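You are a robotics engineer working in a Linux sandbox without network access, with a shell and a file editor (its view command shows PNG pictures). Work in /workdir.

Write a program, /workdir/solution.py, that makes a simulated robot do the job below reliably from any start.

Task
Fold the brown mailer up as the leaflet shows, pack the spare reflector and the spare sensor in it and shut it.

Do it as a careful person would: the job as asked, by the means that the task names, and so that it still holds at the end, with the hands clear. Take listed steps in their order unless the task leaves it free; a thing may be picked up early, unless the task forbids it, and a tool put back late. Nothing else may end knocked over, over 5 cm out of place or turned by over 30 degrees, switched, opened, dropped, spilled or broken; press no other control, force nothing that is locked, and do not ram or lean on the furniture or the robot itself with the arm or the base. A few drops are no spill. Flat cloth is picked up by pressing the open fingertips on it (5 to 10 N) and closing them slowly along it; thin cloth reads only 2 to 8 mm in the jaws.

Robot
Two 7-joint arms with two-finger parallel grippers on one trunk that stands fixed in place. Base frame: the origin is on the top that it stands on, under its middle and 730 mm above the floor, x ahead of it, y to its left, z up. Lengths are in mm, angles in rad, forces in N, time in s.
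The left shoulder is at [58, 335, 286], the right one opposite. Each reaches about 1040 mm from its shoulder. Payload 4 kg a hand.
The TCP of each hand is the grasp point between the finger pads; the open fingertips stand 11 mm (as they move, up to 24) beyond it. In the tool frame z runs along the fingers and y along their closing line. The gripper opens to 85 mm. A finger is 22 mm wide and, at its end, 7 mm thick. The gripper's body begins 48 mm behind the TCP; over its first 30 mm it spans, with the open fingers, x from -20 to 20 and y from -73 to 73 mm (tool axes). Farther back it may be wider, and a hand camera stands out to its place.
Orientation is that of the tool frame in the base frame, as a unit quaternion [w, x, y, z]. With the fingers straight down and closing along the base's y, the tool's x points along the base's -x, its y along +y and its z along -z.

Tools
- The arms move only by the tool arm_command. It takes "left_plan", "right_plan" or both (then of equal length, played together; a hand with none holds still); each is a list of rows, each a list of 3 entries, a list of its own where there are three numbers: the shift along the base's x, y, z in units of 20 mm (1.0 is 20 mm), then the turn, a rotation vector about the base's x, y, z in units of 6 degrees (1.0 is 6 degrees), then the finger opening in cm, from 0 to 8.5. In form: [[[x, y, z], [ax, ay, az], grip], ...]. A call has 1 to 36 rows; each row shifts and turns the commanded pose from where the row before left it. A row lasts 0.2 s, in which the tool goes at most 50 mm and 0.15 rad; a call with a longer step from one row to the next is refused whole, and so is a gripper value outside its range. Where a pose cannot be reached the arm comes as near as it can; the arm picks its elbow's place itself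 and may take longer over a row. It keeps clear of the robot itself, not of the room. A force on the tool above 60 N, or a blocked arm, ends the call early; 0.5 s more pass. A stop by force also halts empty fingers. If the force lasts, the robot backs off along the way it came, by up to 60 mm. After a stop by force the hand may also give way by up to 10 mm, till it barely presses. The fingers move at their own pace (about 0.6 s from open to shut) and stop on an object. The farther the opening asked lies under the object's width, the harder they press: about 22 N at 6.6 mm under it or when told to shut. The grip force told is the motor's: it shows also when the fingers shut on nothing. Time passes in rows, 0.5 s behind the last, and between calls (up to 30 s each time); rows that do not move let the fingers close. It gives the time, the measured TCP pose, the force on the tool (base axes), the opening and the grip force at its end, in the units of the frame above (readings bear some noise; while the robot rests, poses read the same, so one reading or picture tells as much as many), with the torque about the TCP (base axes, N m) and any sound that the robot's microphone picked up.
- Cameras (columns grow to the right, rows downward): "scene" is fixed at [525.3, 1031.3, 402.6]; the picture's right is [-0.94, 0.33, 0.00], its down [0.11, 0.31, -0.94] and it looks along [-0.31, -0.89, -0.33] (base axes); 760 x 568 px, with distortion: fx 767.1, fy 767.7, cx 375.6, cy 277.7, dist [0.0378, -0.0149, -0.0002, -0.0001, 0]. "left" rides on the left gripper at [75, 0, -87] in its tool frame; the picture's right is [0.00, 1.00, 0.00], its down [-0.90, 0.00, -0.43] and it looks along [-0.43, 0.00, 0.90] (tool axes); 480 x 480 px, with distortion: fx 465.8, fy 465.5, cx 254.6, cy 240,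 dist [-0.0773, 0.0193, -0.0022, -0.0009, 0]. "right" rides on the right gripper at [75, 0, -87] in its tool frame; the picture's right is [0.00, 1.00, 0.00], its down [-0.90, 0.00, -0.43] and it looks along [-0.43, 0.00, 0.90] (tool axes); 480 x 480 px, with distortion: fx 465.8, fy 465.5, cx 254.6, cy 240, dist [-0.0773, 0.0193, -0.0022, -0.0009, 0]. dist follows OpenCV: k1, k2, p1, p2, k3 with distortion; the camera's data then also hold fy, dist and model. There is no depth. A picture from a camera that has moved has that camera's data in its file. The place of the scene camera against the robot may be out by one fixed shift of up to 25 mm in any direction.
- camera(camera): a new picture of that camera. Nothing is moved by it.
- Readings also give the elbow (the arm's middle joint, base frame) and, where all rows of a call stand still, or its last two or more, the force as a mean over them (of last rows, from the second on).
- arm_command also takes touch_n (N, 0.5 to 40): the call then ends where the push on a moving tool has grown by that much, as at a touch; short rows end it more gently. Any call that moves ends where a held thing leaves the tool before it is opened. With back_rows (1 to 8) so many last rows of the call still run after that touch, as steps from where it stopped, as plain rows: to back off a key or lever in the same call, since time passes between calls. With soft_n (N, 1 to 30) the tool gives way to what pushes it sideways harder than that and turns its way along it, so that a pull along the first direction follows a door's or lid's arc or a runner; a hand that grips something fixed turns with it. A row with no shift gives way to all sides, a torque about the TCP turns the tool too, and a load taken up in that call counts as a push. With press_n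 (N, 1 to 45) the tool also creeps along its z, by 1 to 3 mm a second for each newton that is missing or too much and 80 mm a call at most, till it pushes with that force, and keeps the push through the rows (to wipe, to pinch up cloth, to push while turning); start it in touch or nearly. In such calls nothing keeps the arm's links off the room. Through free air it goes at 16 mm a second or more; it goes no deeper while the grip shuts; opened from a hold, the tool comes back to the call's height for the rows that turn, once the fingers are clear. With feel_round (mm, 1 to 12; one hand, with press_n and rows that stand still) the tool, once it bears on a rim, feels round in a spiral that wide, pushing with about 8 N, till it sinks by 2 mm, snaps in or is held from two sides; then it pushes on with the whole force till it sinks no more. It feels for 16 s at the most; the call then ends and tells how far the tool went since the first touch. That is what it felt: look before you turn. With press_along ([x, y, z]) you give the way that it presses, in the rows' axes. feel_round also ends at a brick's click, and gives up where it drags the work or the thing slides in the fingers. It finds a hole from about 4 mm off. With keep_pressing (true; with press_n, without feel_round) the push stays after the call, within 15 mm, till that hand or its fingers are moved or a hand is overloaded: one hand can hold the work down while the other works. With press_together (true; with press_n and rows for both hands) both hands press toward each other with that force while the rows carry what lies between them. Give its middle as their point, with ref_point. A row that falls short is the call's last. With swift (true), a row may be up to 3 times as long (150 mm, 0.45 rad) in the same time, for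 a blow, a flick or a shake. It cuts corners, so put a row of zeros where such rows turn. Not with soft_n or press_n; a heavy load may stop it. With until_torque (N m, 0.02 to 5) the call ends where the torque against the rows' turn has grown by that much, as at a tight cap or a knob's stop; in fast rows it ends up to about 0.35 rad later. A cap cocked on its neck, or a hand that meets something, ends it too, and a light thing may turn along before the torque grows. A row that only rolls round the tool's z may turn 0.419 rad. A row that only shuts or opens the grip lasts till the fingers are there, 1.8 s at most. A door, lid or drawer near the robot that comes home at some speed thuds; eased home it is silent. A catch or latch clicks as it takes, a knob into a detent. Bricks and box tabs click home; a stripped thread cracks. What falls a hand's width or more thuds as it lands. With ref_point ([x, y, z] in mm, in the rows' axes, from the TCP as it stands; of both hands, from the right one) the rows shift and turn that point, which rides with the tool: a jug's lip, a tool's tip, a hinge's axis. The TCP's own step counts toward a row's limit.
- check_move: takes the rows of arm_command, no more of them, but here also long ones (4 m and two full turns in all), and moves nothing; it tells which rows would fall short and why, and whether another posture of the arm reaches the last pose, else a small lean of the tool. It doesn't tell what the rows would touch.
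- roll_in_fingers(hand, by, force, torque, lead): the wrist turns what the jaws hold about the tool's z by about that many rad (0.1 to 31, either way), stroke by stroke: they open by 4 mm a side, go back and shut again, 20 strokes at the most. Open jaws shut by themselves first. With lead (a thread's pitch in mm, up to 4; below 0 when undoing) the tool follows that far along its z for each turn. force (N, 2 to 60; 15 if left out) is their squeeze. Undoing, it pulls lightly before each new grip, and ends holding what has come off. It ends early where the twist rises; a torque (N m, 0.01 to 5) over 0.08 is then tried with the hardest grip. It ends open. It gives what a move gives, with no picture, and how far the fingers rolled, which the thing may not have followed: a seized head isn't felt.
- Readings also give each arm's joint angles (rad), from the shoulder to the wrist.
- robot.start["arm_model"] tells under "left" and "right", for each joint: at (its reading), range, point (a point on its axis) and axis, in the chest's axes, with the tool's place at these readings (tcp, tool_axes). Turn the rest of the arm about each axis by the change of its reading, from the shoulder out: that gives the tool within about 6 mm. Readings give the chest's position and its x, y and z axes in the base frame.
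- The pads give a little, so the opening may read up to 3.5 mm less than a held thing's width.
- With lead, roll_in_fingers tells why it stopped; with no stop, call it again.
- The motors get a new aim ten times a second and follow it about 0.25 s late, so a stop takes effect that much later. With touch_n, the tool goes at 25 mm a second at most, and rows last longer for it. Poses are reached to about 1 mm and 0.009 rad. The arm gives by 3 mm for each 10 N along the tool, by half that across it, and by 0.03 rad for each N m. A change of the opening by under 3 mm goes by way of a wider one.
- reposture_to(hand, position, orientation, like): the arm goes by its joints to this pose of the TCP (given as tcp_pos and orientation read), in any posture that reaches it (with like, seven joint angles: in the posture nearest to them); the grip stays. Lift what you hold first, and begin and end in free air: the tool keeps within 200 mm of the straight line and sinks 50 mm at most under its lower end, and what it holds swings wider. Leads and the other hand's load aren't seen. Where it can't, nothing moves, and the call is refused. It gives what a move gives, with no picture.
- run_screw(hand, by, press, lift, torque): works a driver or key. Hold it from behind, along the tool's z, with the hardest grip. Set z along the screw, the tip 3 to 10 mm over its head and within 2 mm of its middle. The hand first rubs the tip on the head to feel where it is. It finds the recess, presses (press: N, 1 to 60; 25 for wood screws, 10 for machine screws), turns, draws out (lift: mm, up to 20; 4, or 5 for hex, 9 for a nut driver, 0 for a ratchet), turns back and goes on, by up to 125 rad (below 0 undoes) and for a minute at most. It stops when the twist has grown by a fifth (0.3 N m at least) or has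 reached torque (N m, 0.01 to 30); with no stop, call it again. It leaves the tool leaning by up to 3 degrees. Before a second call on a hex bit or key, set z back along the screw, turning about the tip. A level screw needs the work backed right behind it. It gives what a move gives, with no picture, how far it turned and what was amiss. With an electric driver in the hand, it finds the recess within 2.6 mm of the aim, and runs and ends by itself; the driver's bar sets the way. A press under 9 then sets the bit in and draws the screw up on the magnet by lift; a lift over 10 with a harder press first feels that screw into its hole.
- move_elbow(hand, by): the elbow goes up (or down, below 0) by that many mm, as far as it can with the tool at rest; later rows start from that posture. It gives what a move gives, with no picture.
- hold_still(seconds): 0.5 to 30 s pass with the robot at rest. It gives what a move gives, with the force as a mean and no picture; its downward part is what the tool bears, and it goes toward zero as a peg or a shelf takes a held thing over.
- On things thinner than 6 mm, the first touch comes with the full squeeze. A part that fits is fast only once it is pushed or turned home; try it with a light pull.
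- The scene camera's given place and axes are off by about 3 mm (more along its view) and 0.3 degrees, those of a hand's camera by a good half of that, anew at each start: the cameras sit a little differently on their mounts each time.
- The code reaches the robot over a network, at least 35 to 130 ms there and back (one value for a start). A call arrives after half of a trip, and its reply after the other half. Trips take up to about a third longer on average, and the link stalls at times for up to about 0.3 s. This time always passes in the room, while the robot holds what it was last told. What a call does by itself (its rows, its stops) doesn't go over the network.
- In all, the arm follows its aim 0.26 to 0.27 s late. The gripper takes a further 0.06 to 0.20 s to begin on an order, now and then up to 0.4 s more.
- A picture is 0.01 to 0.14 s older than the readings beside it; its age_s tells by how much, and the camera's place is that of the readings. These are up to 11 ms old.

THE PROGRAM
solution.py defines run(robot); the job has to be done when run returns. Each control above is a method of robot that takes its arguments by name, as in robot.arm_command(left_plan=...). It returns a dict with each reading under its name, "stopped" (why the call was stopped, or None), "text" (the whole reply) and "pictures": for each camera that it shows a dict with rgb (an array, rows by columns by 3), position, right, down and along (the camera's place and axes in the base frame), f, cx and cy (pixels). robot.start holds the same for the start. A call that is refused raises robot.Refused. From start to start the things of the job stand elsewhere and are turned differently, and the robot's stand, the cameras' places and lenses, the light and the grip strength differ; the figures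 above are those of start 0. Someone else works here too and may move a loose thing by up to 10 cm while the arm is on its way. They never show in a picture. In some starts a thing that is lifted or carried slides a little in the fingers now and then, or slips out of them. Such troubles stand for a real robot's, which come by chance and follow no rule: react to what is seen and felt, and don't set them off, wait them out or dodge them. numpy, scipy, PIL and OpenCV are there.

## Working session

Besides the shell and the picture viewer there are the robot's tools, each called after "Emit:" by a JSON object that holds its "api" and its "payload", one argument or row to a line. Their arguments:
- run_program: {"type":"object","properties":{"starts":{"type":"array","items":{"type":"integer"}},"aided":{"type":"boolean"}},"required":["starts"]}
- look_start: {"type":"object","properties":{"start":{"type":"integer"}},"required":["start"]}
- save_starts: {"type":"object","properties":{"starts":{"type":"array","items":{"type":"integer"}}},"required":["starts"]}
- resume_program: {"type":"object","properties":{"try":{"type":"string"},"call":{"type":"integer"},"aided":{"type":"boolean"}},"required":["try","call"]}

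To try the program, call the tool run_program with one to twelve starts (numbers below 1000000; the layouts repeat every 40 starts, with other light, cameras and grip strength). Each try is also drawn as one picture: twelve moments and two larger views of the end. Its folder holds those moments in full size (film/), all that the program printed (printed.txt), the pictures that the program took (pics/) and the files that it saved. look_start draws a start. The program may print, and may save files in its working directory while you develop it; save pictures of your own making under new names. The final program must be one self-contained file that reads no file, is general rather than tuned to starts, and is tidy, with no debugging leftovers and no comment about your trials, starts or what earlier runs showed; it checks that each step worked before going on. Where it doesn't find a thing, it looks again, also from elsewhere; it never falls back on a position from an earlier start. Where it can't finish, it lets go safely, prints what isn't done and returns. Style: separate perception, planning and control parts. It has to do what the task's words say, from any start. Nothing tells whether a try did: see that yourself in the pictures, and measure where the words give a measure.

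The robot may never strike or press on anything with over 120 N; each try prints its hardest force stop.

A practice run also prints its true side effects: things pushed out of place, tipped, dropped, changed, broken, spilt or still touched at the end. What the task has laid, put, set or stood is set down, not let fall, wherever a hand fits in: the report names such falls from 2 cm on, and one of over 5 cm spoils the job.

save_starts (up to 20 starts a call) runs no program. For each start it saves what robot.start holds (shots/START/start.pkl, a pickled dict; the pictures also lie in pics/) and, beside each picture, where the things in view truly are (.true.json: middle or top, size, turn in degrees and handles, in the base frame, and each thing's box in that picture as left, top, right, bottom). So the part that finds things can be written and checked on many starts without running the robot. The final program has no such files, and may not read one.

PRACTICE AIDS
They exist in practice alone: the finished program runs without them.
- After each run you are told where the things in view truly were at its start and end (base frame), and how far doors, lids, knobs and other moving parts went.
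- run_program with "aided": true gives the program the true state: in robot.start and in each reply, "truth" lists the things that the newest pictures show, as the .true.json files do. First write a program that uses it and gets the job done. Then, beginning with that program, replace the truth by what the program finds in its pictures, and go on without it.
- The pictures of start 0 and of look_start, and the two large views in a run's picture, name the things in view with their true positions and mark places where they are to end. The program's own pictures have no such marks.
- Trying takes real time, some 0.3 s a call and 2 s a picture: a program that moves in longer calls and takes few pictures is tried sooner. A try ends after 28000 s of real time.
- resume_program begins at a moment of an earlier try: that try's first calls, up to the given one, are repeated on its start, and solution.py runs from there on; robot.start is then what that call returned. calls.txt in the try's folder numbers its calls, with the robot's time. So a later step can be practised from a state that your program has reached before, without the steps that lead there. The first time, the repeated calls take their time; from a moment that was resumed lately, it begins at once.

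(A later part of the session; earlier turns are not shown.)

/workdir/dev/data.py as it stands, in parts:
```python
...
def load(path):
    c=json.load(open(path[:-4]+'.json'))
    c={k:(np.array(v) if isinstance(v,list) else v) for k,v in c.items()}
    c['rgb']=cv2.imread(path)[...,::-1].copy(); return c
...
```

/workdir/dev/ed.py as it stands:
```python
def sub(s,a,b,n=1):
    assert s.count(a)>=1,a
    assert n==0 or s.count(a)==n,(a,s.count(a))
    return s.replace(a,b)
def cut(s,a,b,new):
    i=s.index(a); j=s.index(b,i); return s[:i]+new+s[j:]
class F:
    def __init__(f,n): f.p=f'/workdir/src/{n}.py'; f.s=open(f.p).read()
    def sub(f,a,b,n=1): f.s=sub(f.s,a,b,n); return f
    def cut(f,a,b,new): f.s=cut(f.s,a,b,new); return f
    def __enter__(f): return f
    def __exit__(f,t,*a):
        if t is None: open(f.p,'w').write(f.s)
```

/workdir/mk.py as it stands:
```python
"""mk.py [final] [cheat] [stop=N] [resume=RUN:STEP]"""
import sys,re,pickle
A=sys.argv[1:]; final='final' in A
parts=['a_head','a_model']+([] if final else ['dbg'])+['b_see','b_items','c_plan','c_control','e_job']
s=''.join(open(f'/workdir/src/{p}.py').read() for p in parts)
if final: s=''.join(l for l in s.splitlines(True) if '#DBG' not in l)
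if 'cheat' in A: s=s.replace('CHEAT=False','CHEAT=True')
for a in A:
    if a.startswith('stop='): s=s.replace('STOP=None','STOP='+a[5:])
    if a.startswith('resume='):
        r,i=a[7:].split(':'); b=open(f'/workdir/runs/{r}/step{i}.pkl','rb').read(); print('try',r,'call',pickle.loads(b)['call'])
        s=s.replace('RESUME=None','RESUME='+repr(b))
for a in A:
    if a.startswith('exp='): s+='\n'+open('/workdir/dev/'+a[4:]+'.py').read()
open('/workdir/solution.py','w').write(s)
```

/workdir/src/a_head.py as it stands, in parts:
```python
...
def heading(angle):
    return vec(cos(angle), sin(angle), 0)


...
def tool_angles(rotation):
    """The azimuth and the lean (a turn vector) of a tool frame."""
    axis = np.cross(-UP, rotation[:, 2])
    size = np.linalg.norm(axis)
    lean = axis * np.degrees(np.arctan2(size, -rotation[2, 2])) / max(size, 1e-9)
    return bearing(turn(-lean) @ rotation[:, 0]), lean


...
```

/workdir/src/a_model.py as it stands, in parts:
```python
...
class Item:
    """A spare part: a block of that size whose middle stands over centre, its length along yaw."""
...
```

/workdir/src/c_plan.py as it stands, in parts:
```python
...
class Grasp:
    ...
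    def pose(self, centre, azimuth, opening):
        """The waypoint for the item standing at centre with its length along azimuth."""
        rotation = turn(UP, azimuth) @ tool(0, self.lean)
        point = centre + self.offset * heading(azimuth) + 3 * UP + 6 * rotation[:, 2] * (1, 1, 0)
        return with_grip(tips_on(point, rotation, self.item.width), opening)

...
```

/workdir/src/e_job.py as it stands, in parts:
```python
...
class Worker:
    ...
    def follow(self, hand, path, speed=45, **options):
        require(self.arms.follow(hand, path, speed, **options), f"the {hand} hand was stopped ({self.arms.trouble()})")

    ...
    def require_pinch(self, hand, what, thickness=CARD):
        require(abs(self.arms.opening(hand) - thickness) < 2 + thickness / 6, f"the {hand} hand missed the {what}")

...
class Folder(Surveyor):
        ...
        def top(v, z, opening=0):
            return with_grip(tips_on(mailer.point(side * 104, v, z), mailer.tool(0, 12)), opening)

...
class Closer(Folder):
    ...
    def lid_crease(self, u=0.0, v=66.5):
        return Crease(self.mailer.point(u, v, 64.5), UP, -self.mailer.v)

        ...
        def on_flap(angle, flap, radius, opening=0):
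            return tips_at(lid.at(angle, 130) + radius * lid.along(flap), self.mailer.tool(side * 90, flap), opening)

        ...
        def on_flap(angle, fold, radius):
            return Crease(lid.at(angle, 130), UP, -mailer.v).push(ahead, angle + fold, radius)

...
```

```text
truly, at the end (base frame, mm): brown mailer middle [284.0, 0.0, 2.0], turned 90.0 degrees; brown mailer right wall top middle [283.0, 105.0, 65.0], turned to 84.8 degrees (shut 90.0, open 0.0); brown mailer left wall top middle [284.0, -106.0, 65.0], turned to 80.5 degrees (shut 90.0, open 0.0); brown mailer right front ear middle [322.0, 105.0, 34.0], turned to 89.6 degrees (shut 90.0, open 0.0); brown mailer left front ear middle [323.0, -105.0, 34.0], turned to 89.6 degrees (shut 90.0, open 0.0); brown mailer right outer wall middle [283.0, 108.0, 33.0], turned to 89.6 degrees (shut 90.0, open 0.0); brown mailer left outer wall middle [284.0, -109.0, 33.0], turned to 89.6 degrees (shut 90.0, open 0.0); brown mailer right lid wing middle [279.0, 97.0, 39.0], turned to 89.0 degrees (shut 90.0, open 0.0); brown mailer right inner wall middle [283.0, 101.0, 34.0], turned to 94.5 degrees (shut 90.0, open 0.0); brown mailer left lid wing middle [280.0, -98.0, 39.0], turned to 89.0 degrees (shut 90.0, open 0.0); brown mailer left inner wall middle [284.0, -102.0, 35.0], turned to 98.8 degrees (shut 90.0, open 0.0); brown mailer lid middle [279.0, 0.0, 62.0], turned to 95.0 degrees (shut 90.0, open 0.0); brown mailer front wall middle [352.0, 0.0, 33.0], turned to 86.2 degrees (shut 90.0, open 0.0); brown mailer tuck flap middle [345.0, 0.0, 32.0], turned to 84.0 degrees (shut 90.0, open 0.0); brown mailer back wall middle [215.0, -1.0, 33.0], turned to 87.0 degrees (shut 90.0, open 0.0)
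truly, parts that move: brown mailer right front ear turns from 90 (shut) to 0 (open) degrees: -0 at the start, -78.9 to 169.1 on the way, 89.6 at the end; brown mailer front wall turns from 90 (shut) to 0 (open) degrees: 0 at the start, 0 to 161.9 on the way, 86.2 at the end; brown mailer right outer wall turns from 90 (shut) to 0 (open) degrees: 0 at the start, -0.1 to 90.4 on the way, 89.6 at the end; brown mailer right wall top turns from 90 (shut) to 0 (open) degrees: 0 at the start, 0 to 98.2 on the way, 84.8 at the end; brown mailer right inner wall turns from 90 (shut) to 0 (open) degrees: 0 at the start, 0 to 109.5 on the way, 94.5 at the end; brown mailer left front ear turns from 90 (shut) to 0 (open) degrees: -0 at the start, -78.9 to 166.2 on the way, 89.6 at the end; brown mailer back wall turns from 90 (shut) to 0 (open) degrees: -0 at the start, -0 to 87.9 on the way, 87 at the end; brown mailer left inner wall turns from 90 (shut) to 0 (open) degrees: 0 at the start, 0 to 109.7 on the way, 98.8 at the end
Done: the mailer is folded, packed and shut.

start 25: the program ran to its end; ended at 678 s after 288 calls; force stops 0; side effects: none; picture: runs/056_start25/film.png
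truly, at the start (base frame, mm): brown mailer middle [233.0, -36.0, 2.0], turned 79.0 degrees; spare reflector middle [166.0, 251.0, 9.0], turned 72.0 degrees; brown mailer inside top [229.0, -35.0, 3.0], turned 79.0 degrees; spare sensor middle [233.0, -366.0, 11.0], turned 72.0 degrees; brown mailer left front ear middle [302.0, -187.0, 2.0], turned to -0.0 degrees (shut 90.0, open 0.0); brown mailer left inner wall middle [192.0, -241.0, 2.0], turned to 0.0 degrees (shut 90.0, open 0.0); brown mailer left wall top middle [199.0, -208.0, 2.0], turned to 0.0 degrees (shut 90.0, open 0.0); brown mailer left outer wall middle [206.0, -173.0, 2.0], turned to 0.0 degrees (shut 90.0, open 0.0); brown mailer front wall middle [329.0, -55.0, 2.0], turned to 0.0 degrees (shut 90.0, open 0.0); brown mailer right front ear middle [355.0, 77.0, 2.0], turned to -0.0 degrees (shut 90.0, open 0.0); brown mailer right wall top middle [268.0, 135.0, 2.0], turned to 0.0 degrees (shut 90.0, open 0.0); brown mailer right outer wall middle [261.0, 101.0, 2.0], turned to 0.0 degrees (shut 90.0, open 0.0); brown mailer right inner wall middle [275.0, 169.0, 2.0], turned to 0.0 degrees (shut 90.0, open 0.0); brown mailer left back ear middle [112.0, -149.0, 2.0], turned to 0.0 degrees (shut 90.0, open 0.0)
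truly, at the end (base frame, mm): brown mailer middle [284.0, -1.0, 2.0], turned 91.0 degrees; brown mailer right wall top middle [282.0, 104.0, 65.0], turned to 81.2 degrees (shut 90.0, open 0.0); brown mailer left wall top middle [286.0, -107.0, 65.0], turned to 79.5 degrees (shut 90.0, open 0.0); brown mailer right front ear middle [322.0, 104.0, 34.0], turned to 89.6 degrees (shut 90.0, open 0.0); brown mailer left front ear middle [325.0, -106.0, 34.0], turned to 89.6 degrees (shut 90.0, open 0.0); brown mailer right outer wall middle [282.0, 107.0, 33.0], turned to 89.6 degrees (shut 90.0, open 0.0); brown mailer left outer wall middle [286.0, -110.0, 33.0], turned to 89.6 degrees (shut 90.0, open 0.0); brown mailer right lid wing middle [279.0, 96.0, 39.0], turned to 89.0 degrees (shut 90.0, open 0.0); brown mailer right inner wall middle [283.0, 100.0, 35.0], turned to 98.1 degrees (shut 90.0, open 0.0); brown mailer left lid wing middle [282.0, -99.0, 39.0], turned to 89.0 degrees (shut 90.0, open 0.0); brown mailer left inner wall middle [285.0, -103.0, 35.0], turned to 99.8 degrees (shut 90.0, open 0.0); brown mailer lid middle [280.0, -1.0, 62.0], turned to 94.6 degrees (shut 90.0, open 0.0); brown mailer front wall middle [353.0, 0.0, 33.0], turned to 85.2 degrees (shut 90.0, open 0.0); brown mailer tuck flap middle [346.0, 0.0, 32.0], turned to 84.5 degrees (shut 90.0, open 0.0); brown mailer back wall middle [216.0, -2.0, 33.0], turned to 87.5 degrees (shut 90.0, open 0.0)
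truly, parts that move: brown mailer left front ear turns from 90 (shut) to 0 (open) degrees: -0 at the start, -78.8 to 167.8 on the way, 89.6 at the end; brown mailer left inner wall turns from 90 (shut) to 0 (open) degrees: 0 at the start, 0 to 110.8 on the way, 99.8 at the end; brown mailer left wall top turns from 90 (shut) to 0 (open) degrees: 0 at the start, 0 to 85.2 on the way, 79.5 at the end; brown mailer left outer wall turns from 90 (shut) to 0 (open) degrees: 0 at the start, -0.1 to 90.4 on the way, 89.6 at the end; brown mailer front wall turns from 90 (shut) to 0 (open) degrees: 0 at the start, 0 to 161.7 on the way, 85.2 at the end; brown mailer right front ear turns from 90 (shut) to 0 (open) degrees: -0 at the start, -78.8 to 167.2 on the way, 89.6 at the end; brown mailer right wall top turns from 90 (shut) to 0 (open) degrees: 0 at the start, 0 to 87 on the way, 81.2 at the end; brown mailer right outer wall turns from 90 (shut) to 0 (open) degrees: 0 at the start, -0.1 to 90.4 on the way, 89.6 at the end
Done: the mailer is folded, packed and shut.
```

```bash
cd /workdir; cp -r src keep/src_056; grep -B16 -A3 "FAILED" runs/056_start0/log.txt | sed 's/ sw-*[0-9]*//g' | cut -c1-150; echo ======; awk '/^STEP 9/,/^STEP 11/' runs/056_start8/log.txt | cut -c1-230 | grep -v "^  no:" | awk '/^check/{c++; if(c>3) next} {print}'
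```

```text
#76 crease_side:1460 l 315,140,56 g0 | rfe=88 
#77 raise_edge:1375 l 190,184,31 g0 | 
#78 raise_edge:1376 l 190,174,26 e0,5,3 F1,15,11 g0 | 
#79 raise_edge:1377 l 191,151,64 g0 | 
#80 raise_edge:1379 l 191,193,28 g0 | 
#81 raise_edge:1381 l 191,132,68 g0 | 
#82 crease_side:1464 l 190,62,34 g0 | 
#83 crease_side:1465 l 191,143,73 g0 | 
#84 raise_edge:1375 l 270,256,30 g0 | 
#85 raise_edge:1376 l 270,245,26 e1,7,3 F1,18,12 g0 | 
#86 raise_edge:1377 l 271,225,68 e2,4,3 F1,13,9 g0 | y=-1 rT=12 rI=31 
#87 raise_edge:1379 l 270,264,28 g0 | rT=0 rI=11 
#88 raise_edge:1381 l 269,203,70 g0 | rT=12 rI=66 
#89 ease_back:1384 l 269,253,30 g0 | rT=1 rI=31 
#90 crease_side:1470 l 364,151,250 g84 r 360,-149,250 g85 | 
SEEN#92 crease_side:1470 mis=0.002 276.9,-0.5,89.5 F=80 rfe=87 rbe=-1 rI=33
FAILED crease_side an ear does not stay turned in
#93 attempt:1183 l 398,138,390 g84 r 396,-141,390 g85 | 
SEEN#95 attempt:1183 mis=0.000 276.9,-0.0,89.6 rfe=87 rbe=-1 rI=32
#96 pin:1149 r 221,-69,22 g85 | 
======
STEP 9 packing the sensor call=202 clock=506
#203 stand_by:1239 l 349,322,299 g61 EL57,376,706 sw46 | 
check right every row is in reach
grasp sensor right 0 42 0 0 0 [ 276.  -320.    61.8]
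#205 approach:1282 r 204,-371,78 e3,-1,0 g67 | 
ITEM#206 approach:1289 sensor [ 156.9 -404.2] 39 [0.5, 0.54] err [0.9 0.7] 0 z11.0 t0
#207 approach:1291 r 250,-334,146 g67 | 
#209 views_from:1196 r 311,-356,330 g85 | 
ITEM#210 find:1233 sensor [ 155.5 -404.5] 39 [0.6] err [-0.6  0.4] 0 z11.0 t0
check right every row is in reach
grasp sensor right 0 42 0 0 0 [ 276.  -320.    61.8]
#212 approach:1282 r 203,-370,77 g67 | 
ITEM#213 approach:1289 sensor [ 157.7 -404.1] 38 [0.47, 0.52] err [1.6 0.9] -1 z11.0 t0
#214 approach:1291 r 247,-330,146 g67 | 
#216 views_from:1196 r 309,-354,331 g85 | 
ITEM#217 find:1233 sensor [ 155.5 -405.7] 38 [0.61] err [-0.5 -0.8] -1 z11.0 t0
check right every row is in reach
grasp sensor right 0 42 0 0 0 [ 276.  -320.    61.8]
#219 approach:1282 r 202,-371,80 g67 | 
ITEM#220 approach:1289 sensor [ 157.9 -403.9] 38 [0.46, 0.54] err [1.8 1. ] -1 z11.0 t0
#221 approach:1291 r 246,-333,146 g67 | 
#223 views_from:1196 r 311,-357,329 g85 | 
ITEM#224 find:1233 sensor [ 155.4 -404.8] 39 [0.61] err [-0.6  0.1] 0 z11.0 t0
#225 views_from:1196 r 310,-355,330 g85 | 
ITEM#226 find:1233 sensor [ 155.5 -404.5] 39 [0.61] err [-0.6  0.4] 0 z11.0 t0
FAILED pack the sensor is not where it was seen
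#227 go_home:1062 l 348,319,327 e-1,-1,-3 g61 EL51,391,702 sw60 | 
REPOSTURE left [420.2 250.  330. ] sw-57 None
#229 go_home:1062 r 310,-355,330 g85 | 
REPOSTURE right [ 420.3 -249.7  329.9] sw-55 None
#231 attempt:1183 l 393,141,390 g85 sw-73 r 392,-142,392 g85 sw-76 | 
SEEN#233 attempt:1183 mis=0.000 272.9,0.3,89.3 Lid=-2 OFF lfe:84/90
#234 stand_by:1239 l 351,320,301 g85 | 
grasp sensor right 0 30 -22 15 0 [ 288.3 -320.    62.7]
#265 approach:1282 r 212,-390,88 g67 sw-135 | 
ITEM#266 approach:1289 sensor [ 158.4 -403.4] 39 [0.65, 0.66] err [2.4 1.5] 0 z11.0 t0
#267 transfer:1306 r 199,-389,58 g67 sw-136 | 
#268 transfer:1307 r 179,-396,27 g67 sw-126 | 
#269 transfer:1308 r 179,-396,27 g44 sw-128 | 
#270 transfer:1314 r 285,-320,62 e-3,0,-1 g44 sw-139 | 
#271 transfer:1316 r 287,-319,28 e-1,1,3 g44 sw-143 | stopped in row 10 (right hand): the force on the tool changed by as much as was asked; the commanded pose now lies on the row's line, as far along as the tool got
#272 transfer:1324 r 322,-320,139 g52 sw-131 | 
ITEM#273 transfer:1329 sensor [ 268.7 -320.3] 6 [0.54, 0.5, 0.95] err [15.2  1.2] 1 z11.0 t0
grasp sensor right 0 10 0 0 0 [270.4 -37.2 114. ]
#275 approach:1282 r 284,-320,98 g68 sw-98 | 
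ITEM#276 approach:1289 sensor [ 252.8 -321.7] 5 [0.71, 0.73] err [-0.7 -0.2] 0 z11.0 t0
#277 transfer:1306 r 261,-321,64 g68 sw-95 | 
#278 transfer:1307 r 256,-322,27 g68 sw-79 | 
#279 transfer:1308 r 256,-322,27 g42 sw-78 | 
#280 transfer:1314 r 269,-36,115 g42 sw-108 | 
#281 transfer:1316 r 268,-37,30 e-2,0,6 g42 sw-113 | stopped in row 23 (right hand): the force on the tool changed by as much as was asked; the commanded pose now lies on the row's line, as far along as the tool got
#282 transfer:1324 r 277,-38,149 e-6,-1,0 g51 sw-99 | 
ITEM#283 transfer:1329 sensor [263.7 -38.1] -1 [0.83, 0.74, 0.99] err [-1.8  0. ] 0 z14.0 t0
STEP 10 the tuck flap call=283 clock=605
#284 go_home:1062 l 351,320,330 g85 | 
REPOSTURE left [420.3 249.9 330.3] sw-62 None
#286 prepare_lid:1706 l 394,138,391 g85 sw-84 r 392,-142,385 e1,-1,-5 g85 sw-78 | 
SEEN#288 prepare_lid:1706 mis=0.000 272.8,0.4,89.2 Lid=-1
#289 hold_wall:1573 r 296,-104,108 g40 sw-115 | 
#290 hold_wall:1574 r 298,-105,47 e0,0,3 F-1,-1,4 g10 sw-115 | 
#291 crease_tuck:1617 l 174,21,293 e-3,-1,-1 g60 | 
#292 crease_tuck:1618 l 182,23,245 g3 | T=2 
#293 crease_tuck:1621 l 185,22,245 e-4,1,62 F1,1,2 g3 sw-46 | T=5  left hand out of reach, approached as far as the arm can: row 2 (row 2: the arm would meet the other arm; short by 6.0 mm and 0.087 rad)
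FAILED prepare_lid the left hand was stopped (out of reach)
#294 let_go:1161 l 186,21,304 g30 sw60 | T=1 
#295 let_go:1161 r 305,-103,103 e-5,1,1 g30 sw-110 | 
#296 hands_off:1174 r 307,-106,200 g30 sw-95 | 
#297 go_home:1062 l 183,22,328 g30 sw46 | 
REPOSTURE left [419.9 250.7 329.7] sw-53 None
#299 attempt:1183 l 394,138,390 g85 sw-78 r 391,-141,388 g85 sw-79 | 
SEEN#301 attempt:1183 mis=0.000 273.5,0.5,88.9 Lid=-1 T=1
#302 prepare_lid:1706 l 397,137,391 g85 sw-76 r 391,-141,389 g85 sw-79 | 
SEEN#304 prepare_lid:1706 mis=0.000 273.5,0.3,88.9 Lid=-1
#305 hold_wall:1573 r 293,-103,105 e-5,2,-2 g40 sw-112 | 
#306 hold_wall:1574 r 296,-104,48 e-2,1,4 F-1,-1,5 g9 sw-116 | lI=98 
#307 crease_tuck:1617 l 176,24,296 g60 | y=2 
#308 crease_tuck:1618 l 181,22,244 g3 | Lid=-2 
#309 crease_tuck:1621 l 192,21,245 e2,-1,61 F1,1,5 g3 sw47 | Lid=-0 T=10  left hand out of reach, approached as far as the arm can: row 3 (row 3: the arm would meet the other arm; short by 6.0 mm and 0.087 rad)
FAILED prepare_lid the left hand was stopped (out of reach)
#310 let_go:1161 l 192,22,305 e-3,0,0 g30 sw68 | T=1 
#311 let_go:1161 r 308,-104,106 e-2,1,4 g30 sw-108 | lT=82 
#312 hands_off:1174 r 308,-106,203 e-1,-1,3 g30 sw-90 | 
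#313 go_home:1062 l 194,20,330 g30 sw65 | 
REPOSTURE left [419.5 250.4 330. ] sw-50 None
#315 attempt:1183 l 394,138,390 g85 sw-76 r 390,-142,391 g85 sw-74 | 
SEEN#317 attempt:1183 mis=0.001 274.4,0.8,88.6 Lid=2 T=-6 OFF T:-6/1
#318 prepare_lid:1706 l 398,138,389 g85 sw-78 r 391,-142,392 g85 sw-75 | 
SEEN#320 prepare_lid:1706 mis=0.000 274.3,0.8,88.6 Lid=2 OFF T:-6/1
#321 hold_wall:1573 r 297,-103,104 g40 sw-109 | 
#322 hold_wall:1574 r 297,-104,46 F1,1,3 g10 sw-111 | 
#323 crease_tuck:1617 l 193,23,297 g60 | 
#324 crease_tuck:1618 l 193,22,245 g3 | Lid=2 
#325 crease_tuck:1621 l 192,21,186 F0,-1,7 g3 sw185 | Lid=-22 T=109 
#326 crease_tuck:1622 l 316,19,248 g40 sw135 | Lid=2 T=54 
#327 go_home:1062 l 171,108,329 g40 sw168 | 
REPOSTURE left [419.6 250.5 329.5] sw-54 None
#329 crease_tuck:1624 l 360,227,299 g40 | 
#330 release_wall:1579 r 295,-103,144 e-3,1,0 g35 sw-98 | 
#331 crease_tuck:1626 l 398,137,388 g85 sw-65 r 390,-144,391 g85 sw-71 | 
SEEN#333 crease_tuck:1626 mis=0.005 274.7,1.2,88.3 Lid=6 T=42 OFF T:42/54
STEP 11 shutting the lid call=333 clock=745
```

```bash
cd /workdir && python3 - <<'E'
import sys
sys.path.insert(0,'dev')
from ed import F
with F('e_job') as f:
    f.sub('''        if sharpness < 0.5 or coloured < 0.1:''','''        if sharpness < (0.35 if np.linalg.norm(seen.centre - item.centre) < 6 else 0.5) or coloured < 0.1:''')
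    f.sub('''        self.items[name] = Item(name, pose[0] + 15 * pose[1][:, 2], tool_angles(pose[1])[0])
''','''        azimuth = tool_angles(pose[1])[0]
        self.items[name] = Item(name, pose[0] + 15 * pose[1][:, 2] - grasp.offset * heading(azimuth), azimuth)
''')
    f.sub('self.lid_crease(side * 20)','self.lid_crease(side * 55)')
    f.sub('''        self.follow(hand, [on_flap(*angles, 28) for angles in ((-10, 68), (14, 68), (6, 60))]''','''        self.require_pinch(hand, "tuck flap")
        self.follow(hand, [on_flap(*angles, 28) for angles in ((-10, 68), (14, 68), (6, 60))]''')
    f.sub('self.mailer["tuck"] > 36','self.mailer["tuck"] > 28')
    f.sub('''            self.follow(hand, [top(v, 58)] * 3, 2)
''','''            self.follow(hand, [top(v, 58)] * 3, 2)
            if self.arms.clicks > clicks:
                self.follow(hand, [top(v, 51)] * 2, 2)
''')
E
python3 - <<'E'
import cv2,numpy as np
ims=[]
for s in (3,9):
    a=cv2.imread(f'/workdir/shots/{s}/pics/000_scene.png'); ims.append(a)
cv2.imwrite('/workdir/pics/a.png',np.hstack(ims))
E
python3 - <<'E'
import json
for s in (3,9):
    seen={}
    for c in ('scene','left','right'):
        d=json.load(open(f'/workdir/shots/{s}/pics/000_{c}.true.json'))
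        L=d if isinstance(d,list) else d.get('things',d)
        for t in L: seen[t['name']]=t
    print(s)
    for n,t in seen.items():
        if n.startswith('brown mailer ') : continue
        print('  ',n,t.get('centre'),t.get('size'),t.get('yaw'))
E
cat src/b_see.py | sed -n 1,140p
```

```text
3
   brown mailer [177.0, 94.0, 2.0] [216.0, 133.0, 3.0] -115.0
   spare reflector [163.0, -202.0, 9.0] [82.0, 52.0, 18.0] -124.0
   spare sensor [313.0, 363.0, 11.0] [82.0, 42.0, 21.0] -155.0
   leaflet [496.0, 413.0, 133.0] [420.0, 193.0, 265.0] -88.0
9
   brown mailer [130.0, -121.0, 2.0] [216.0, 133.0, 3.0] -91.0
   spare reflector [82.0, -558.0, 9.0] [82.0, 52.0, 18.0] 98.0
   spare sensor [257.0, 226.0, 11.0] [82.0, 42.0, 21.0] 43.0
   leaflet [473.0, 209.0, 133.0] [420.0, 193.0, 265.0] -82.0
   rusty roller [165.0, -934.0, 28.0] [40.0, 200.0, 40.0] -90.0
   roller cradle [165.0, -970.0, 10.0] [150.0, 140.0, 20.0] -90.0

# ------------------------------------------------------------------------------------------
# Perception
# ------------------------------------------------------------------------------------------

CARD_TINT = vec(1.0, 0.82, 0.595)
CAMERA_PLACE = vec(75, 0, -87)
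CAMERA_AXES = tool_frame(vec(-0.43, 0, 0.9), Y)
MOUNT_ERROR = vec(1.7, 1.7, 2.5, 0.18, 0.18, 0.18)
COARSE = 2
LOWEST_FOLD = {"front ear": -60, "lid": -21, "tuck": -15}


class View:
    """A hand camera's picture. mount corrects the camera's place and axes, gain its colour cast."""

    def __init__(self, camera, picture, opening, mount=np.zeros(6), gain=np.ones(3)):
        self.camera, self.picture = camera, picture
        self.given = vec(*picture["position"]), np.column_stack([picture[k] for k in ("right", "down", "along")])
        self.set_mount(mount)
        fingers = [(part - CAMERA_PLACE) @ CAMERA_AXES @ self.axes.T + self.position for part in finger_parts(opening)]
        self.clear = cv2.dilate(self.fill(fingers), np.ones((9, 9))) == 0
        self.set_gain(gain)

    def set_mount(self, mount):
        position, axes = self.given
        self.position, self.axes = position + axes @ mount[:3], axes @ turn(mount[3:])

    def set_gain(self, gain):
        self.rgb = (np.asarray(self.picture["rgb"]) * gain).astype(np.float32)
        red, green, blue = np.moveaxis(np.log(cv2.GaussianBlur(self.rgb, (0, 0), 0.8) + 4), 2, 0)
        self.warmth, self.greenness = red - blue, green - (red + blue) / 2
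        lit = self.clear & (self.rgb.max(2) > 30)
        self.card = lit & (self.warmth > 0.3) & (self.warmth < 0.85) & (abs(self.greenness - 0.07) < 0.13)
        self.blue = lit & (self.warmth < -0.03) & (abs(self.greenness) < 0.1)
        self.tan = np.where(self.clear, self.rgb[..., 0] - self.rgb[..., 2], np.nan)
        known = cv2.morphologyEx((self.card | self.blue).astype(np.uint8), cv2.MORPH_CLOSE, np.ones((7, 7)))
        contrast = np.tanh(cv2.morphologyEx(red, cv2.MORPH_GRADIENT, np.ones((3, 3))) / 0.2) - 0.45
        self.area_evidence, self.line_evidence = (
            cv2.resize(image, None, fx=1 / COARSE, fy=1 / COARSE, interpolation=cv2.INTER_AREA)
            for image in (1.1 * self.card - 0.9 * self.blue - 0.1 * self.clear, contrast * known))

    def project(self, points):
        """Pixels of points; far outside the picture for those that the camera does not face."""
        local = (points - self.position) @ self.axes
        depth = np.maximum(local[..., 2], 1)
        x, y = local[..., 0] / depth, local[..., 1] / depth
        k1, k2, p1, p2, k3 = self.picture.get("dist", np.zeros(5))
        r2 = np.minimum(x * x + y * y, 1)
        radial = 1 + r2 * (k1 + r2 * (k2 + r2 * k3))
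        near = r2 < 1
        column = x * radial + near * (2 * p1 * x * y + p2 * (r2 + 2 * x * x))
        row = y * radial + near * (2 * p2 * x * y + p1 * (r2 + 2 * y * y))
        focus = self.picture["f"], self.picture.get("fy", self.picture["f"])
        return np.stack([column, row], -1) * focus + (self.picture["cx"], self.picture["cy"])

    def sample(self, image, pixels, outside=0.0):
        pixels = np.clip(pixels, -1e4, 1e4).astype(np.float32)
        return cv2.remap(image.astype(np.float32), pixels[..., 0], pixels[..., 1], cv2.INTER_LINEAR,
                         borderValue=(outside,) * 4)

    def on_plane(self, image, grid, height, outside=0.0):
        """The image as it lies on the level plane at that height."""
        return self.sample(image, self.project(grid.points + height * UP), outside)

    def fill(self, bodies, shrink=1):
        """The mask of these convex bodies, each given by its corners."""
        mask = np.zeros(np.array(np.shape(self.picture["rgb"])[:2]) // shrink, np.uint8)
        for corners in bodies:
            pixels = (np.clip(self.project(corners), -2e4, 2e4) + 0.5) / shrink - 0.5
            cv2.fillPoly(mask, [cv2.convexHull(np.round(pixels * 8).astype(np.int32))], 1, shift=3)
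        return mask

    def rays(self, rows, columns):
        x, y = (columns - self.picture["cx"]) / self.picture["f"], (rows - self.picture["cy"]) / self.picture["f"]
        return np.column_stack([x, y, np.ones(len(x))]) @ self.axes.T


class Grid:
    """Square cells on the bench's plane; rows go along y and columns along x."""

    def __init__(self, centre, half, cell):
        self.cell = cell
        self.corner = vec(*centre[:2]) - half
        xs, ys = (self.corner[k] + cell * np.arange(int(2 * half[k] / cell) + 1) for k in (0, 1))
        self.points = np.stack([*np.meshgrid(xs, ys), np.zeros((len(ys), len(xs)))], -1)

    def cells(self, points):
        return (np.asarray(points)[..., :2] - self.corner) / self.cell

    def fill(self, polygons):
        mask = np.zeros(self.points.shape[:2], np.uint8)
        for polygon in polygons:
            cv2.fillPoly(mask, [np.round(self.cells(polygon) * 8).astype(np.int32)], 1, shift=3)
        return mask


BENCH = Grid((250, 0), vec(500, 900), 5)


def search_blank(views):
    """The flat blank's rough place from anywhere on the bench, and the share of it that shows as card."""
    card = sum(view.on_plane(view.card, BENCH, CARD) for view in views)
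    blue = sum(view.on_plane(view.blue, BENCH, CARD) for view in views)
    evidence = ((card - blue) / np.maximum(card + blue, 1) - 0.2 * (card + blue < 0.5)).astype(np.float32)
    window, best = Grid((0, 0), vec(350, 350), BENCH.cell), (-1, None)
    for yaw in range(-180, 180, 3):
        shape = window.fill(Mailer({"x": 0, "y": 0, "yaw": yaw}).outlines().values()).astype(np.float32)
        score = cv2.filter2D(evidence, -1, shape / shape.sum(), borderType=cv2.BORDER_CONSTANT)
        row, column = np.unravel_index(score.argmax(), score.shape)
        if score[row, column] > best[0]:
            x, y, _ = BENCH.points[row, column]
            best = score[row, column], Mailer({"x": x, "y": y, "yaw": yaw})
    return best[1], best[0]


def blank_edges():
    """Points along the panels' edges: the panel's number, the point and the outward direction."""
    edges = []
    for number, (*_, outline) in enumerate(PANELS.values()):
        for a, b in zip(outline, np.roll(outline, -1, 0)):
            for point in np.linspace(a, b, int(np.linalg.norm(b - a) // 7) + 2)[1:-1]:
                u, v, _ = abs(point)
                tab_or_notch = (u > 238 and 20 < v < 50) or (u < 14 and v > 120)
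                if number and not tab_or_notch:
                    outward = np.cross(unit(b - a), UP)
                    edges.append((number, point + 0.3 * outward, outward))
    return tuple(map(np.array, zip(*edges)))


EDGE_PANEL, EDGE_POINT, EDGE_OUTWARD = blank_edges()


def place_points(mailer, panels, points):
    rotations, shifts = map(np.array, zip(*mailer.placements().values()))
    return np.einsum("nij,nj->ni", rotations[panels], points) + shifts[panels]


def render(view, mailer):
    """A coarse picture of the mailer, in which each flat stretch of card has its own number."""
```

View /workdir/pics/a.png

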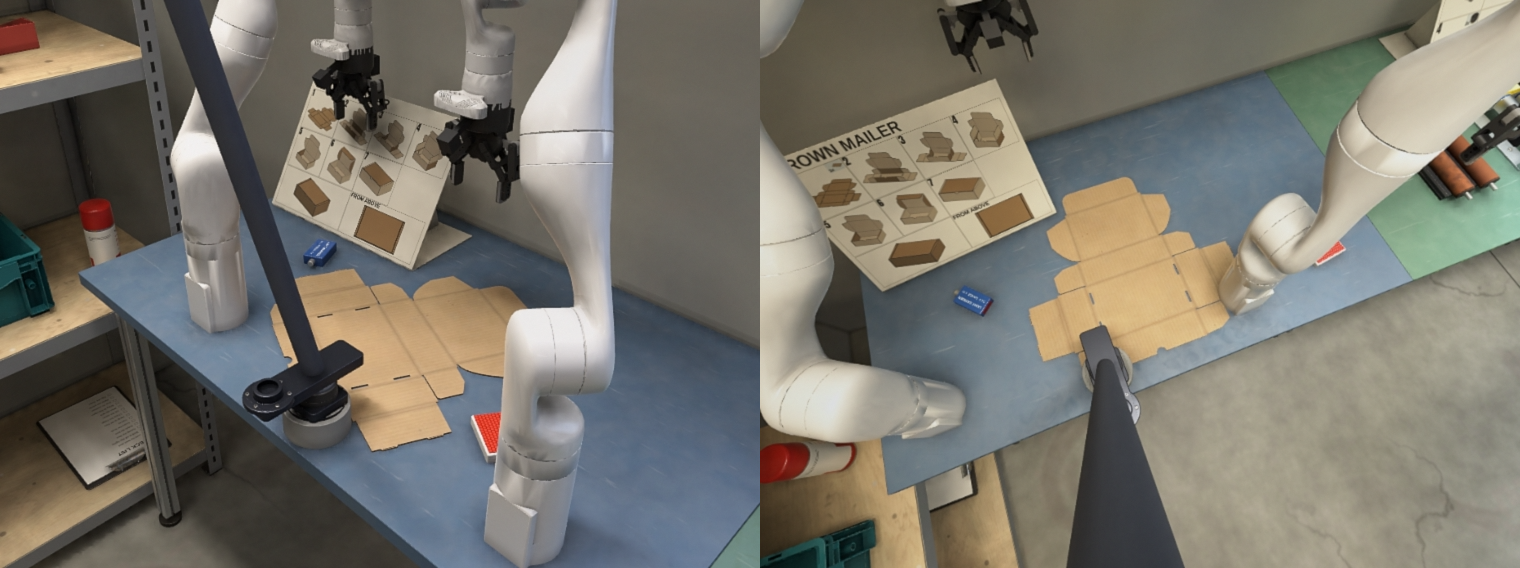

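```bash
cd /workdir
python3 mk.py && python3 dev/dry.py 2 2>&1 | tail -3; rm -f step*.pkl; cat dev/dry.py; grep -l . runs/*start3/log.txt runs/*start9/log.txt; ls -d runs/*start3 runs/*start9
```

```text
shut_lid 1682 !! 212 {'hh': 18} {'left': array([329.2, 130. , 183.7]), 'right': array([ 230.9, -130. ,  189.7])}
Done: the mailer is folded, packed and shut.
calls 216 time 559.0
"""dry run of solution.py without perception: reach, joint limits, hand-hand distance"""
import sys; sys.path.insert(0,'/workdir/dev')
from fake import Fake
from lay import truth
from data import true_values
import numpy as np
for n in map(int,sys.argv[1:]):
    G={}; exec(compile(open('/workdir/solution.py').read(),'sol','exec'),G); T=truth(n); print('start',n)
    f=Fake(n,(280,0,90)); f.check_move=lambda **k:dict(text='ok'); f.truth=f.start['truth']=[]
    def survey(s):
        s.overview(); s.mailer=G['Mailer'](true_values(T)); P=G['BENCH'].points; s.bench=(P[...,0]<(640 if n in(3,9) else 350))&(P[...,0]>-60)
        s.items={k:G['Item'](k,T['spare '+k]['centre'],T['spare '+k]['yaw']) for k in G['Item'].SIZES if 'spare '+k in T}
    def glance(s,sides,doubts=None,shift=0): s.mailer=s.mailer.changed(doubts or {})
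    G['Surveyor'].survey=survey; G['Worker'].glance=glance; G['Eyes'].view=lambda s,h:None
    G['fit_outline']=lambda v,it,*a:(1,it); G['judge_item']=lambda *a:(1,1)
    def req(c,t):
        if not c and not any(w in t for w in('missed','bear','click')): print('   req',t)
    G['require']=req
    op=G['Arms'].opening; G['Arms'].opening=lambda s,h:op(s,h)+(8 if op(s,h) in(43,33) else 0)
    ac=f.arm_command
    def arm(**k):
        import io,contextlib
        o=io.StringIO()
        with contextlib.redirect_stdout(o): r=ac(**k)
        for h in('left_plan','right_plan'):
            for row in k.get(h,[]): assert np.linalg.norm(row[0])<=2.5 and np.linalg.norm(row[1])*6<=8.59 and 0<=row[2]<=8.5,row
        f.rows+=len(k.get('left_plan') or k.get('right_plan'))+3
        if o.getvalue():
            fr=sys._getframe(1)
            while fr.f_code.co_name in("move","follow","both","travel","look","go","feel"): fr=fr.f_back
            print(fr.f_code.co_name,fr.f_lineno,o.getvalue().strip())
        return r
    f.arm_command=arm; f.rows=0
    G['run'](f); print('calls',f.n,'time',f.rows*.2)
runs/040_start3/log.txt
runs/040_start9/log.txt
runs/004_start9
runs/040_start3
runs/040_start9
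```

Emit:
{"api": "run_program", "payload": {
  "starts": [27,28,29,30,31,33,35,36,37,39],
  "aided": true
}}

```text
start 27: the program ran to its end; ended at 647 s after 260 calls; force stops 0; side effects: none; picture: runs/057_start27/film.png
truly, at the start (base frame, mm): brown mailer middle [229.0, -114.0, 2.0], turned 54.0 degrees; spare reflector middle [276.0, 234.0, 9.0], turned 114.0 degrees; brown mailer inside top [225.0, -112.0, 3.0], turned 54.0 degrees; spare sensor middle [235.0, -492.0, 11.0], turned -118.0 degrees; brown mailer right front ear middle [387.0, -63.0, 2.0], turned to -0.0 degrees (shut 90.0, open 0.0); brown mailer right inner wall middle [353.0, 54.0, 2.0], turned to 0.0 degrees (shut 90.0, open 0.0); brown mailer right wall top middle [332.0, 26.0, 2.0], turned to 0.0 degrees (shut 90.0, open 0.0); brown mailer right outer wall middle [312.0, -2.0, 2.0], turned to 0.0 degrees (shut 90.0, open 0.0); brown mailer front wall middle [307.0, -172.0, 2.0], turned to 0.0 degrees (shut 90.0, open 0.0); brown mailer left front ear middle [226.0, -280.0, 2.0], turned to -0.0 degrees (shut 90.0, open 0.0); brown mailer right back ear middle [231.0, 52.0, 2.0], turned to 0.0 degrees (shut 90.0, open 0.0)
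truly, at the end (base frame, mm): brown mailer middle [283.0, 1.0, 2.0], turned 91.0 degrees; brown mailer right wall top middle [282.0, 107.0, 64.0], turned to 92.7 degrees (shut 90.0, open 0.0); brown mailer left wall top middle [285.0, -104.0, 64.0], turned to 91.4 degrees (shut 90.0, open 0.0); brown mailer right front ear middle [321.0, 107.0, 34.0], turned to 89.6 degrees (shut 90.0, open 0.0); brown mailer left front ear middle [323.0, -103.0, 34.0], turned to 89.6 degrees (shut 90.0, open 0.0); brown mailer right outer wall middle [282.0, 110.0, 33.0], turned to 89.5 degrees (shut 90.0, open 0.0); brown mailer left outer wall middle [285.0, -107.0, 33.0], turned to 89.5 degrees (shut 90.0, open 0.0); brown mailer right lid wing middle [278.0, 99.0, 39.0], turned to 89.0 degrees (shut 90.0, open 0.0); brown mailer left lid wing middle [280.0, -96.0, 39.0], turned to 89.0 degrees (shut 90.0, open 0.0); brown mailer right inner wall middle [282.0, 103.0, 33.0], turned to 86.7 degrees (shut 90.0, open 0.0); brown mailer left inner wall middle [284.0, -100.0, 33.0], turned to 87.9 degrees (shut 90.0, open 0.0); brown mailer lid middle [279.0, 1.0, 62.0], turned to 94.9 degrees (shut 90.0, open 0.0); brown mailer front wall middle [352.0, 2.0, 33.0], turned to 86.4 degrees (shut 90.0, open 0.0); brown mailer tuck flap middle [345.0, 2.0, 32.0], turned to 84.2 degrees (shut 90.0, open 0.0); brown mailer back wall middle [215.0, 1.0, 33.0], turned to 87.2 degrees (shut 90.0, open 0.0)
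truly, parts that move: brown mailer right front ear turns from 90 (shut) to 0 (open) degrees: -0 at the start, -78.8 to 170.6 on the way, 89.6 at the end; brown mailer right inner wall turns from 90 (shut) to 0 (open) degrees: 0 at the start, 0 to 101.9 on the way, 86.7 at the end; brown mailer right wall top turns from 90 (shut) to 0 (open) degrees: 0 at the start, 0 to 96.6 on the way, 92.7 at the end; brown mailer right outer wall turns from 90 (shut) to 0 (open) degrees: 0 at the start, -0.1 to 90.4 on the way, 89.5 at the end; brown mailer front wall turns from 90 (shut) to 0 (open) degrees: 0 at the start, 0 to 161.8 on the way, 86.4 at the end; brown mailer left front ear turns from 90 (shut) to 0 (open) degrees: -0 at the start, -78.8 to 166 on the way, 89.6 at the end; brown mailer right back ear turns from 90 (shut) to 0 (open) degrees: 0 at the start, 0 to 172 on the way, 89.6 at the end; brown mailer left outer wall turns from 90 (shut) to 0 (open) degrees: 0 at the start, -0.1 to 90.4 on the way, 89.5 at the end
Done: the mailer is folded, packed and shut.

start 28: the program ran to its end; ended at 635 s after 259 calls; force stops 0; side effects: none; picture: runs/057_start28/film.png
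truly, at the start (base frame, mm): brown mailer middle [265.0, 1.0, 2.0], turned 74.0 degrees; spare reflector middle [208.0, 393.0, 9.0], turned 162.0 degrees; brown mailer inside top [261.0, 2.0, 3.0], turned 74.0 degrees; spare sensor middle [223.0, -421.0, 11.0], turned 151.0 degrees; brown mailer right front ear middle [395.0, 105.0, 2.0], turned to -0.0 degrees (shut 90.0, open 0.0); brown mailer right inner wall middle [322.0, 203.0, 2.0], turned to 0.0 degrees (shut 90.0, open 0.0); brown mailer right wall top middle [313.0, 170.0, 2.0], turned to 0.0 degrees (shut 90.0, open 0.0); brown mailer right outer wall middle [303.0, 136.0, 2.0], turned to 0.0 degrees (shut 90.0, open 0.0); brown mailer left front ear middle [321.0, -155.0, 2.0], turned to -0.0 degrees (shut 90.0, open 0.0); brown mailer front wall middle [359.0, -25.0, 2.0], turned to 0.0 degrees (shut 90.0, open 0.0); brown mailer right back ear middle [209.0, 158.0, 2.0], turned to 0.0 degrees (shut 90.0, open 0.0); brown mailer left wall top middle [217.0, -167.0, 2.0], turned to 0.0 degrees (shut 90.0, open 0.0); brown mailer left inner wall middle [208.0, -200.0, 2.0], turned to 0.0 degrees (shut 90.0, open 0.0); brown mailer left outer wall middle [227.0, -133.0, 2.0], turned to 0.0 degrees (shut 90.0, open 0.0); brown mailer back wall middle [170.0, 28.0, 2.0], turned to -0.0 degrees (shut 90.0, open 0.0); brown mailer right lid wing middle [109.0, 171.0, 2.0], turned to 0.0 degrees (shut 90.0, open 0.0)
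truly, at the end (base frame, mm): brown mailer middle [283.0, -1.0, 2.0], turned 90.0 degrees; brown mailer right wall top middle [283.0, 104.0, 64.0], turned to 92.3 degrees (shut 90.0, open 0.0); brown mailer left wall top middle [283.0, -107.0, 65.0], turned to 90.8 degrees (shut 90.0, open 0.0); brown mailer right front ear middle [321.0, 104.0, 34.0], turned to 89.5 degrees (shut 90.0, open 0.0); brown mailer left front ear middle [322.0, -106.0, 34.0], turned to 89.5 degrees (shut 90.0, open 0.0); brown mailer right outer wall middle [283.0, 107.0, 33.0], turned to 89.5 degrees (shut 90.0, open 0.0); brown mailer right lid wing middle [278.0, 96.0, 38.0], turned to 89.0 degrees (shut 90.0, open 0.0); brown mailer left outer wall middle [283.0, -110.0, 33.0], turned to 89.5 degrees (shut 90.0, open 0.0); brown mailer right inner wall middle [283.0, 100.0, 33.0], turned to 87.0 degrees (shut 90.0, open 0.0); brown mailer left lid wing middle [278.0, -99.0, 38.0], turned to 89.0 degrees (shut 90.0, open 0.0); brown mailer left inner wall middle [283.0, -103.0, 33.0], turned to 88.5 degrees (shut 90.0, open 0.0); brown mailer lid middle [277.0, -1.0, 62.0], turned to 95.7 degrees (shut 90.0, open 0.0); brown mailer front wall middle [352.0, -1.0, 33.0], turned to 86.2 degrees (shut 90.0, open 0.0); brown mailer tuck flap middle [344.0, -1.0, 32.0], turned to 83.3 degrees (shut 90.0, open 0.0); brown mailer back wall middle [214.0, -2.0, 33.0], turned to 86.3 degrees (shut 90.0, open 0.0)
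truly, parts that move: brown mailer right front ear turns from 90 (shut) to 0 (open) degrees: -0 at the start, -78.9 to 169.7 on the way, 89.5 at the end; brown mailer right inner wall turns from 90 (shut) to 0 (open) degrees: 0 at the start, 0 to 106.8 on the way, 87 at the end; brown mailer right wall top turns from 90 (shut) to 0 (open) degrees: 0 at the start, 0 to 96.4 on the way, 92.3 at the end; brown mailer right outer wall turns from 90 (shut) to 0 (open) degrees: 0 at the start, -0.1 to 90.4 on the way, 89.5 at the end; brown mailer left front ear turns from 90 (shut) to 0 (open) degrees: -0 at the start, -78.9 to 166.9 on the way, 89.5 at the end; brown mailer front wall turns from 90 (shut) to 0 (open) degrees: 0 at the start, 0 to 161.8 on the way, 86.2 at the end; brown mailer right back ear turns from 90 (shut) to 0 (open) degrees: 0 at the start, 0 to 172 on the way, 89.6 at the end; brown mailer left wall top turns from 90 (shut) to 0 (open) degrees: 0 at the start, 0 to 93.3 on the way, 90.8 at the end
Done: the mailer is folded, packed and shut.

start 29: the program ran to its end; ended at 699 s after 270 calls; force stops 3, the hardest at 66 N; side effects: none; picture: runs/057_start29/film.png
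truly, at the start (base frame, mm): brown mailer middle [216.0, 4.0, 2.0], turned 61.0 degrees; spare reflector middle [256.0, 285.0, 9.0], turned -178.0 degrees; brown mailer inside top [212.0, 6.0, 3.0], turned 61.0 degrees; spare sensor middle [238.0, -290.0, 11.0], turned -83.0 degrees; brown mailer front wall middle [301.0, -44.0, 2.0], turned to 0.0 degrees (shut 90.0, open 0.0); brown mailer right inner wall middle [318.0, 186.0, 2.0], turned to 0.0 degrees (shut 90.0, open 0.0); brown mailer left front ear middle [234.0, -161.0, 2.0], turned to -0.0 degrees (shut 90.0, open 0.0); brown mailer right wall top middle [301.0, 156.0, 2.0], turned to 0.0 degrees (shut 90.0, open 0.0); brown mailer right front ear middle [366.0, 74.0, 2.0], turned to -0.0 degrees (shut 90.0, open 0.0); brown mailer right outer wall middle [284.0, 126.0, 2.0], turned to 0.0 degrees (shut 90.0, open 0.0); brown mailer right back ear middle [197.0, 169.0, 2.0], turned to 0.0 degrees (shut 90.0, open 0.0); brown mailer left outer wall middle [147.0, -118.0, 2.0], turned to 0.0 degrees (shut 90.0, open 0.0); brown mailer left wall top middle [130.0, -149.0, 2.0], turned to 0.0 degrees (shut 90.0, open 0.0); brown mailer left inner wall middle [114.0, -179.0, 2.0], turned to 0.0 degrees (shut 90.0, open 0.0); brown mailer right lid wing middle [104.0, 205.0, 2.0], turned to 0.0 degrees (shut 90.0, open 0.0); brown mailer back wall middle [130.0, 52.0, 2.0], turned to -0.0 degrees (shut 90.0, open 0.0)
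truly, at the end (base frame, mm): brown mailer middle [281.0, 1.0, 2.0], turned 91.0 degrees; spare reflector middle [264.0, 321.0, 9.0], turned 180.0 degrees; brown mailer inside top [277.0, 1.0, 3.0], turned 91.0 degrees; spare sensor middle [259.0, -321.0, 11.0], turned -180.0 degrees; brown mailer left lid wing middle [205.0, -121.0, 130.0], turned to 0.1 degrees (shut 90.0, open 0.0); brown mailer right lid wing middle [200.0, 120.0, 130.0], turned to 0.1 degrees (shut 90.0, open 0.0); brown mailer tuck flap middle [193.0, -1.0, 221.0], turned to -0.0 degrees (shut 90.0, open 0.0); brown mailer left inner wall middle [284.0, -122.0, 80.0], turned to 8.8 degrees (shut 90.0, open 0.0); brown mailer lid middle [203.0, -1.0, 129.0], turned to -0.3 degrees (shut 90.0, open 0.0); brown mailer right wall top middle [280.0, 106.0, 65.0], turned to 87.9 degrees (shut 90.0, open 0.0); brown mailer left wall top middle [284.0, -145.0, 54.0], turned to 71.9 degrees (shut 90.0, open 0.0); brown mailer left back ear middle [244.0, -105.0, 34.0], turned to 89.3 degrees (shut 90.0, open 0.0); brown mailer right inner wall middle [280.0, 102.0, 34.0], turned to 91.5 degrees (shut 90.0, open 0.0); brown mailer right outer wall middle [280.0, 109.0, 33.0], turned to 89.5 degrees (shut 90.0, open 0.0); brown mailer right front ear middle [318.0, 107.0, 33.0], turned to 89.6 degrees (shut 90.0, open 0.0); brown mailer left outer wall middle [284.0, -127.0, 26.0], turned to 51.7 degrees (shut 90.0, open 0.0)
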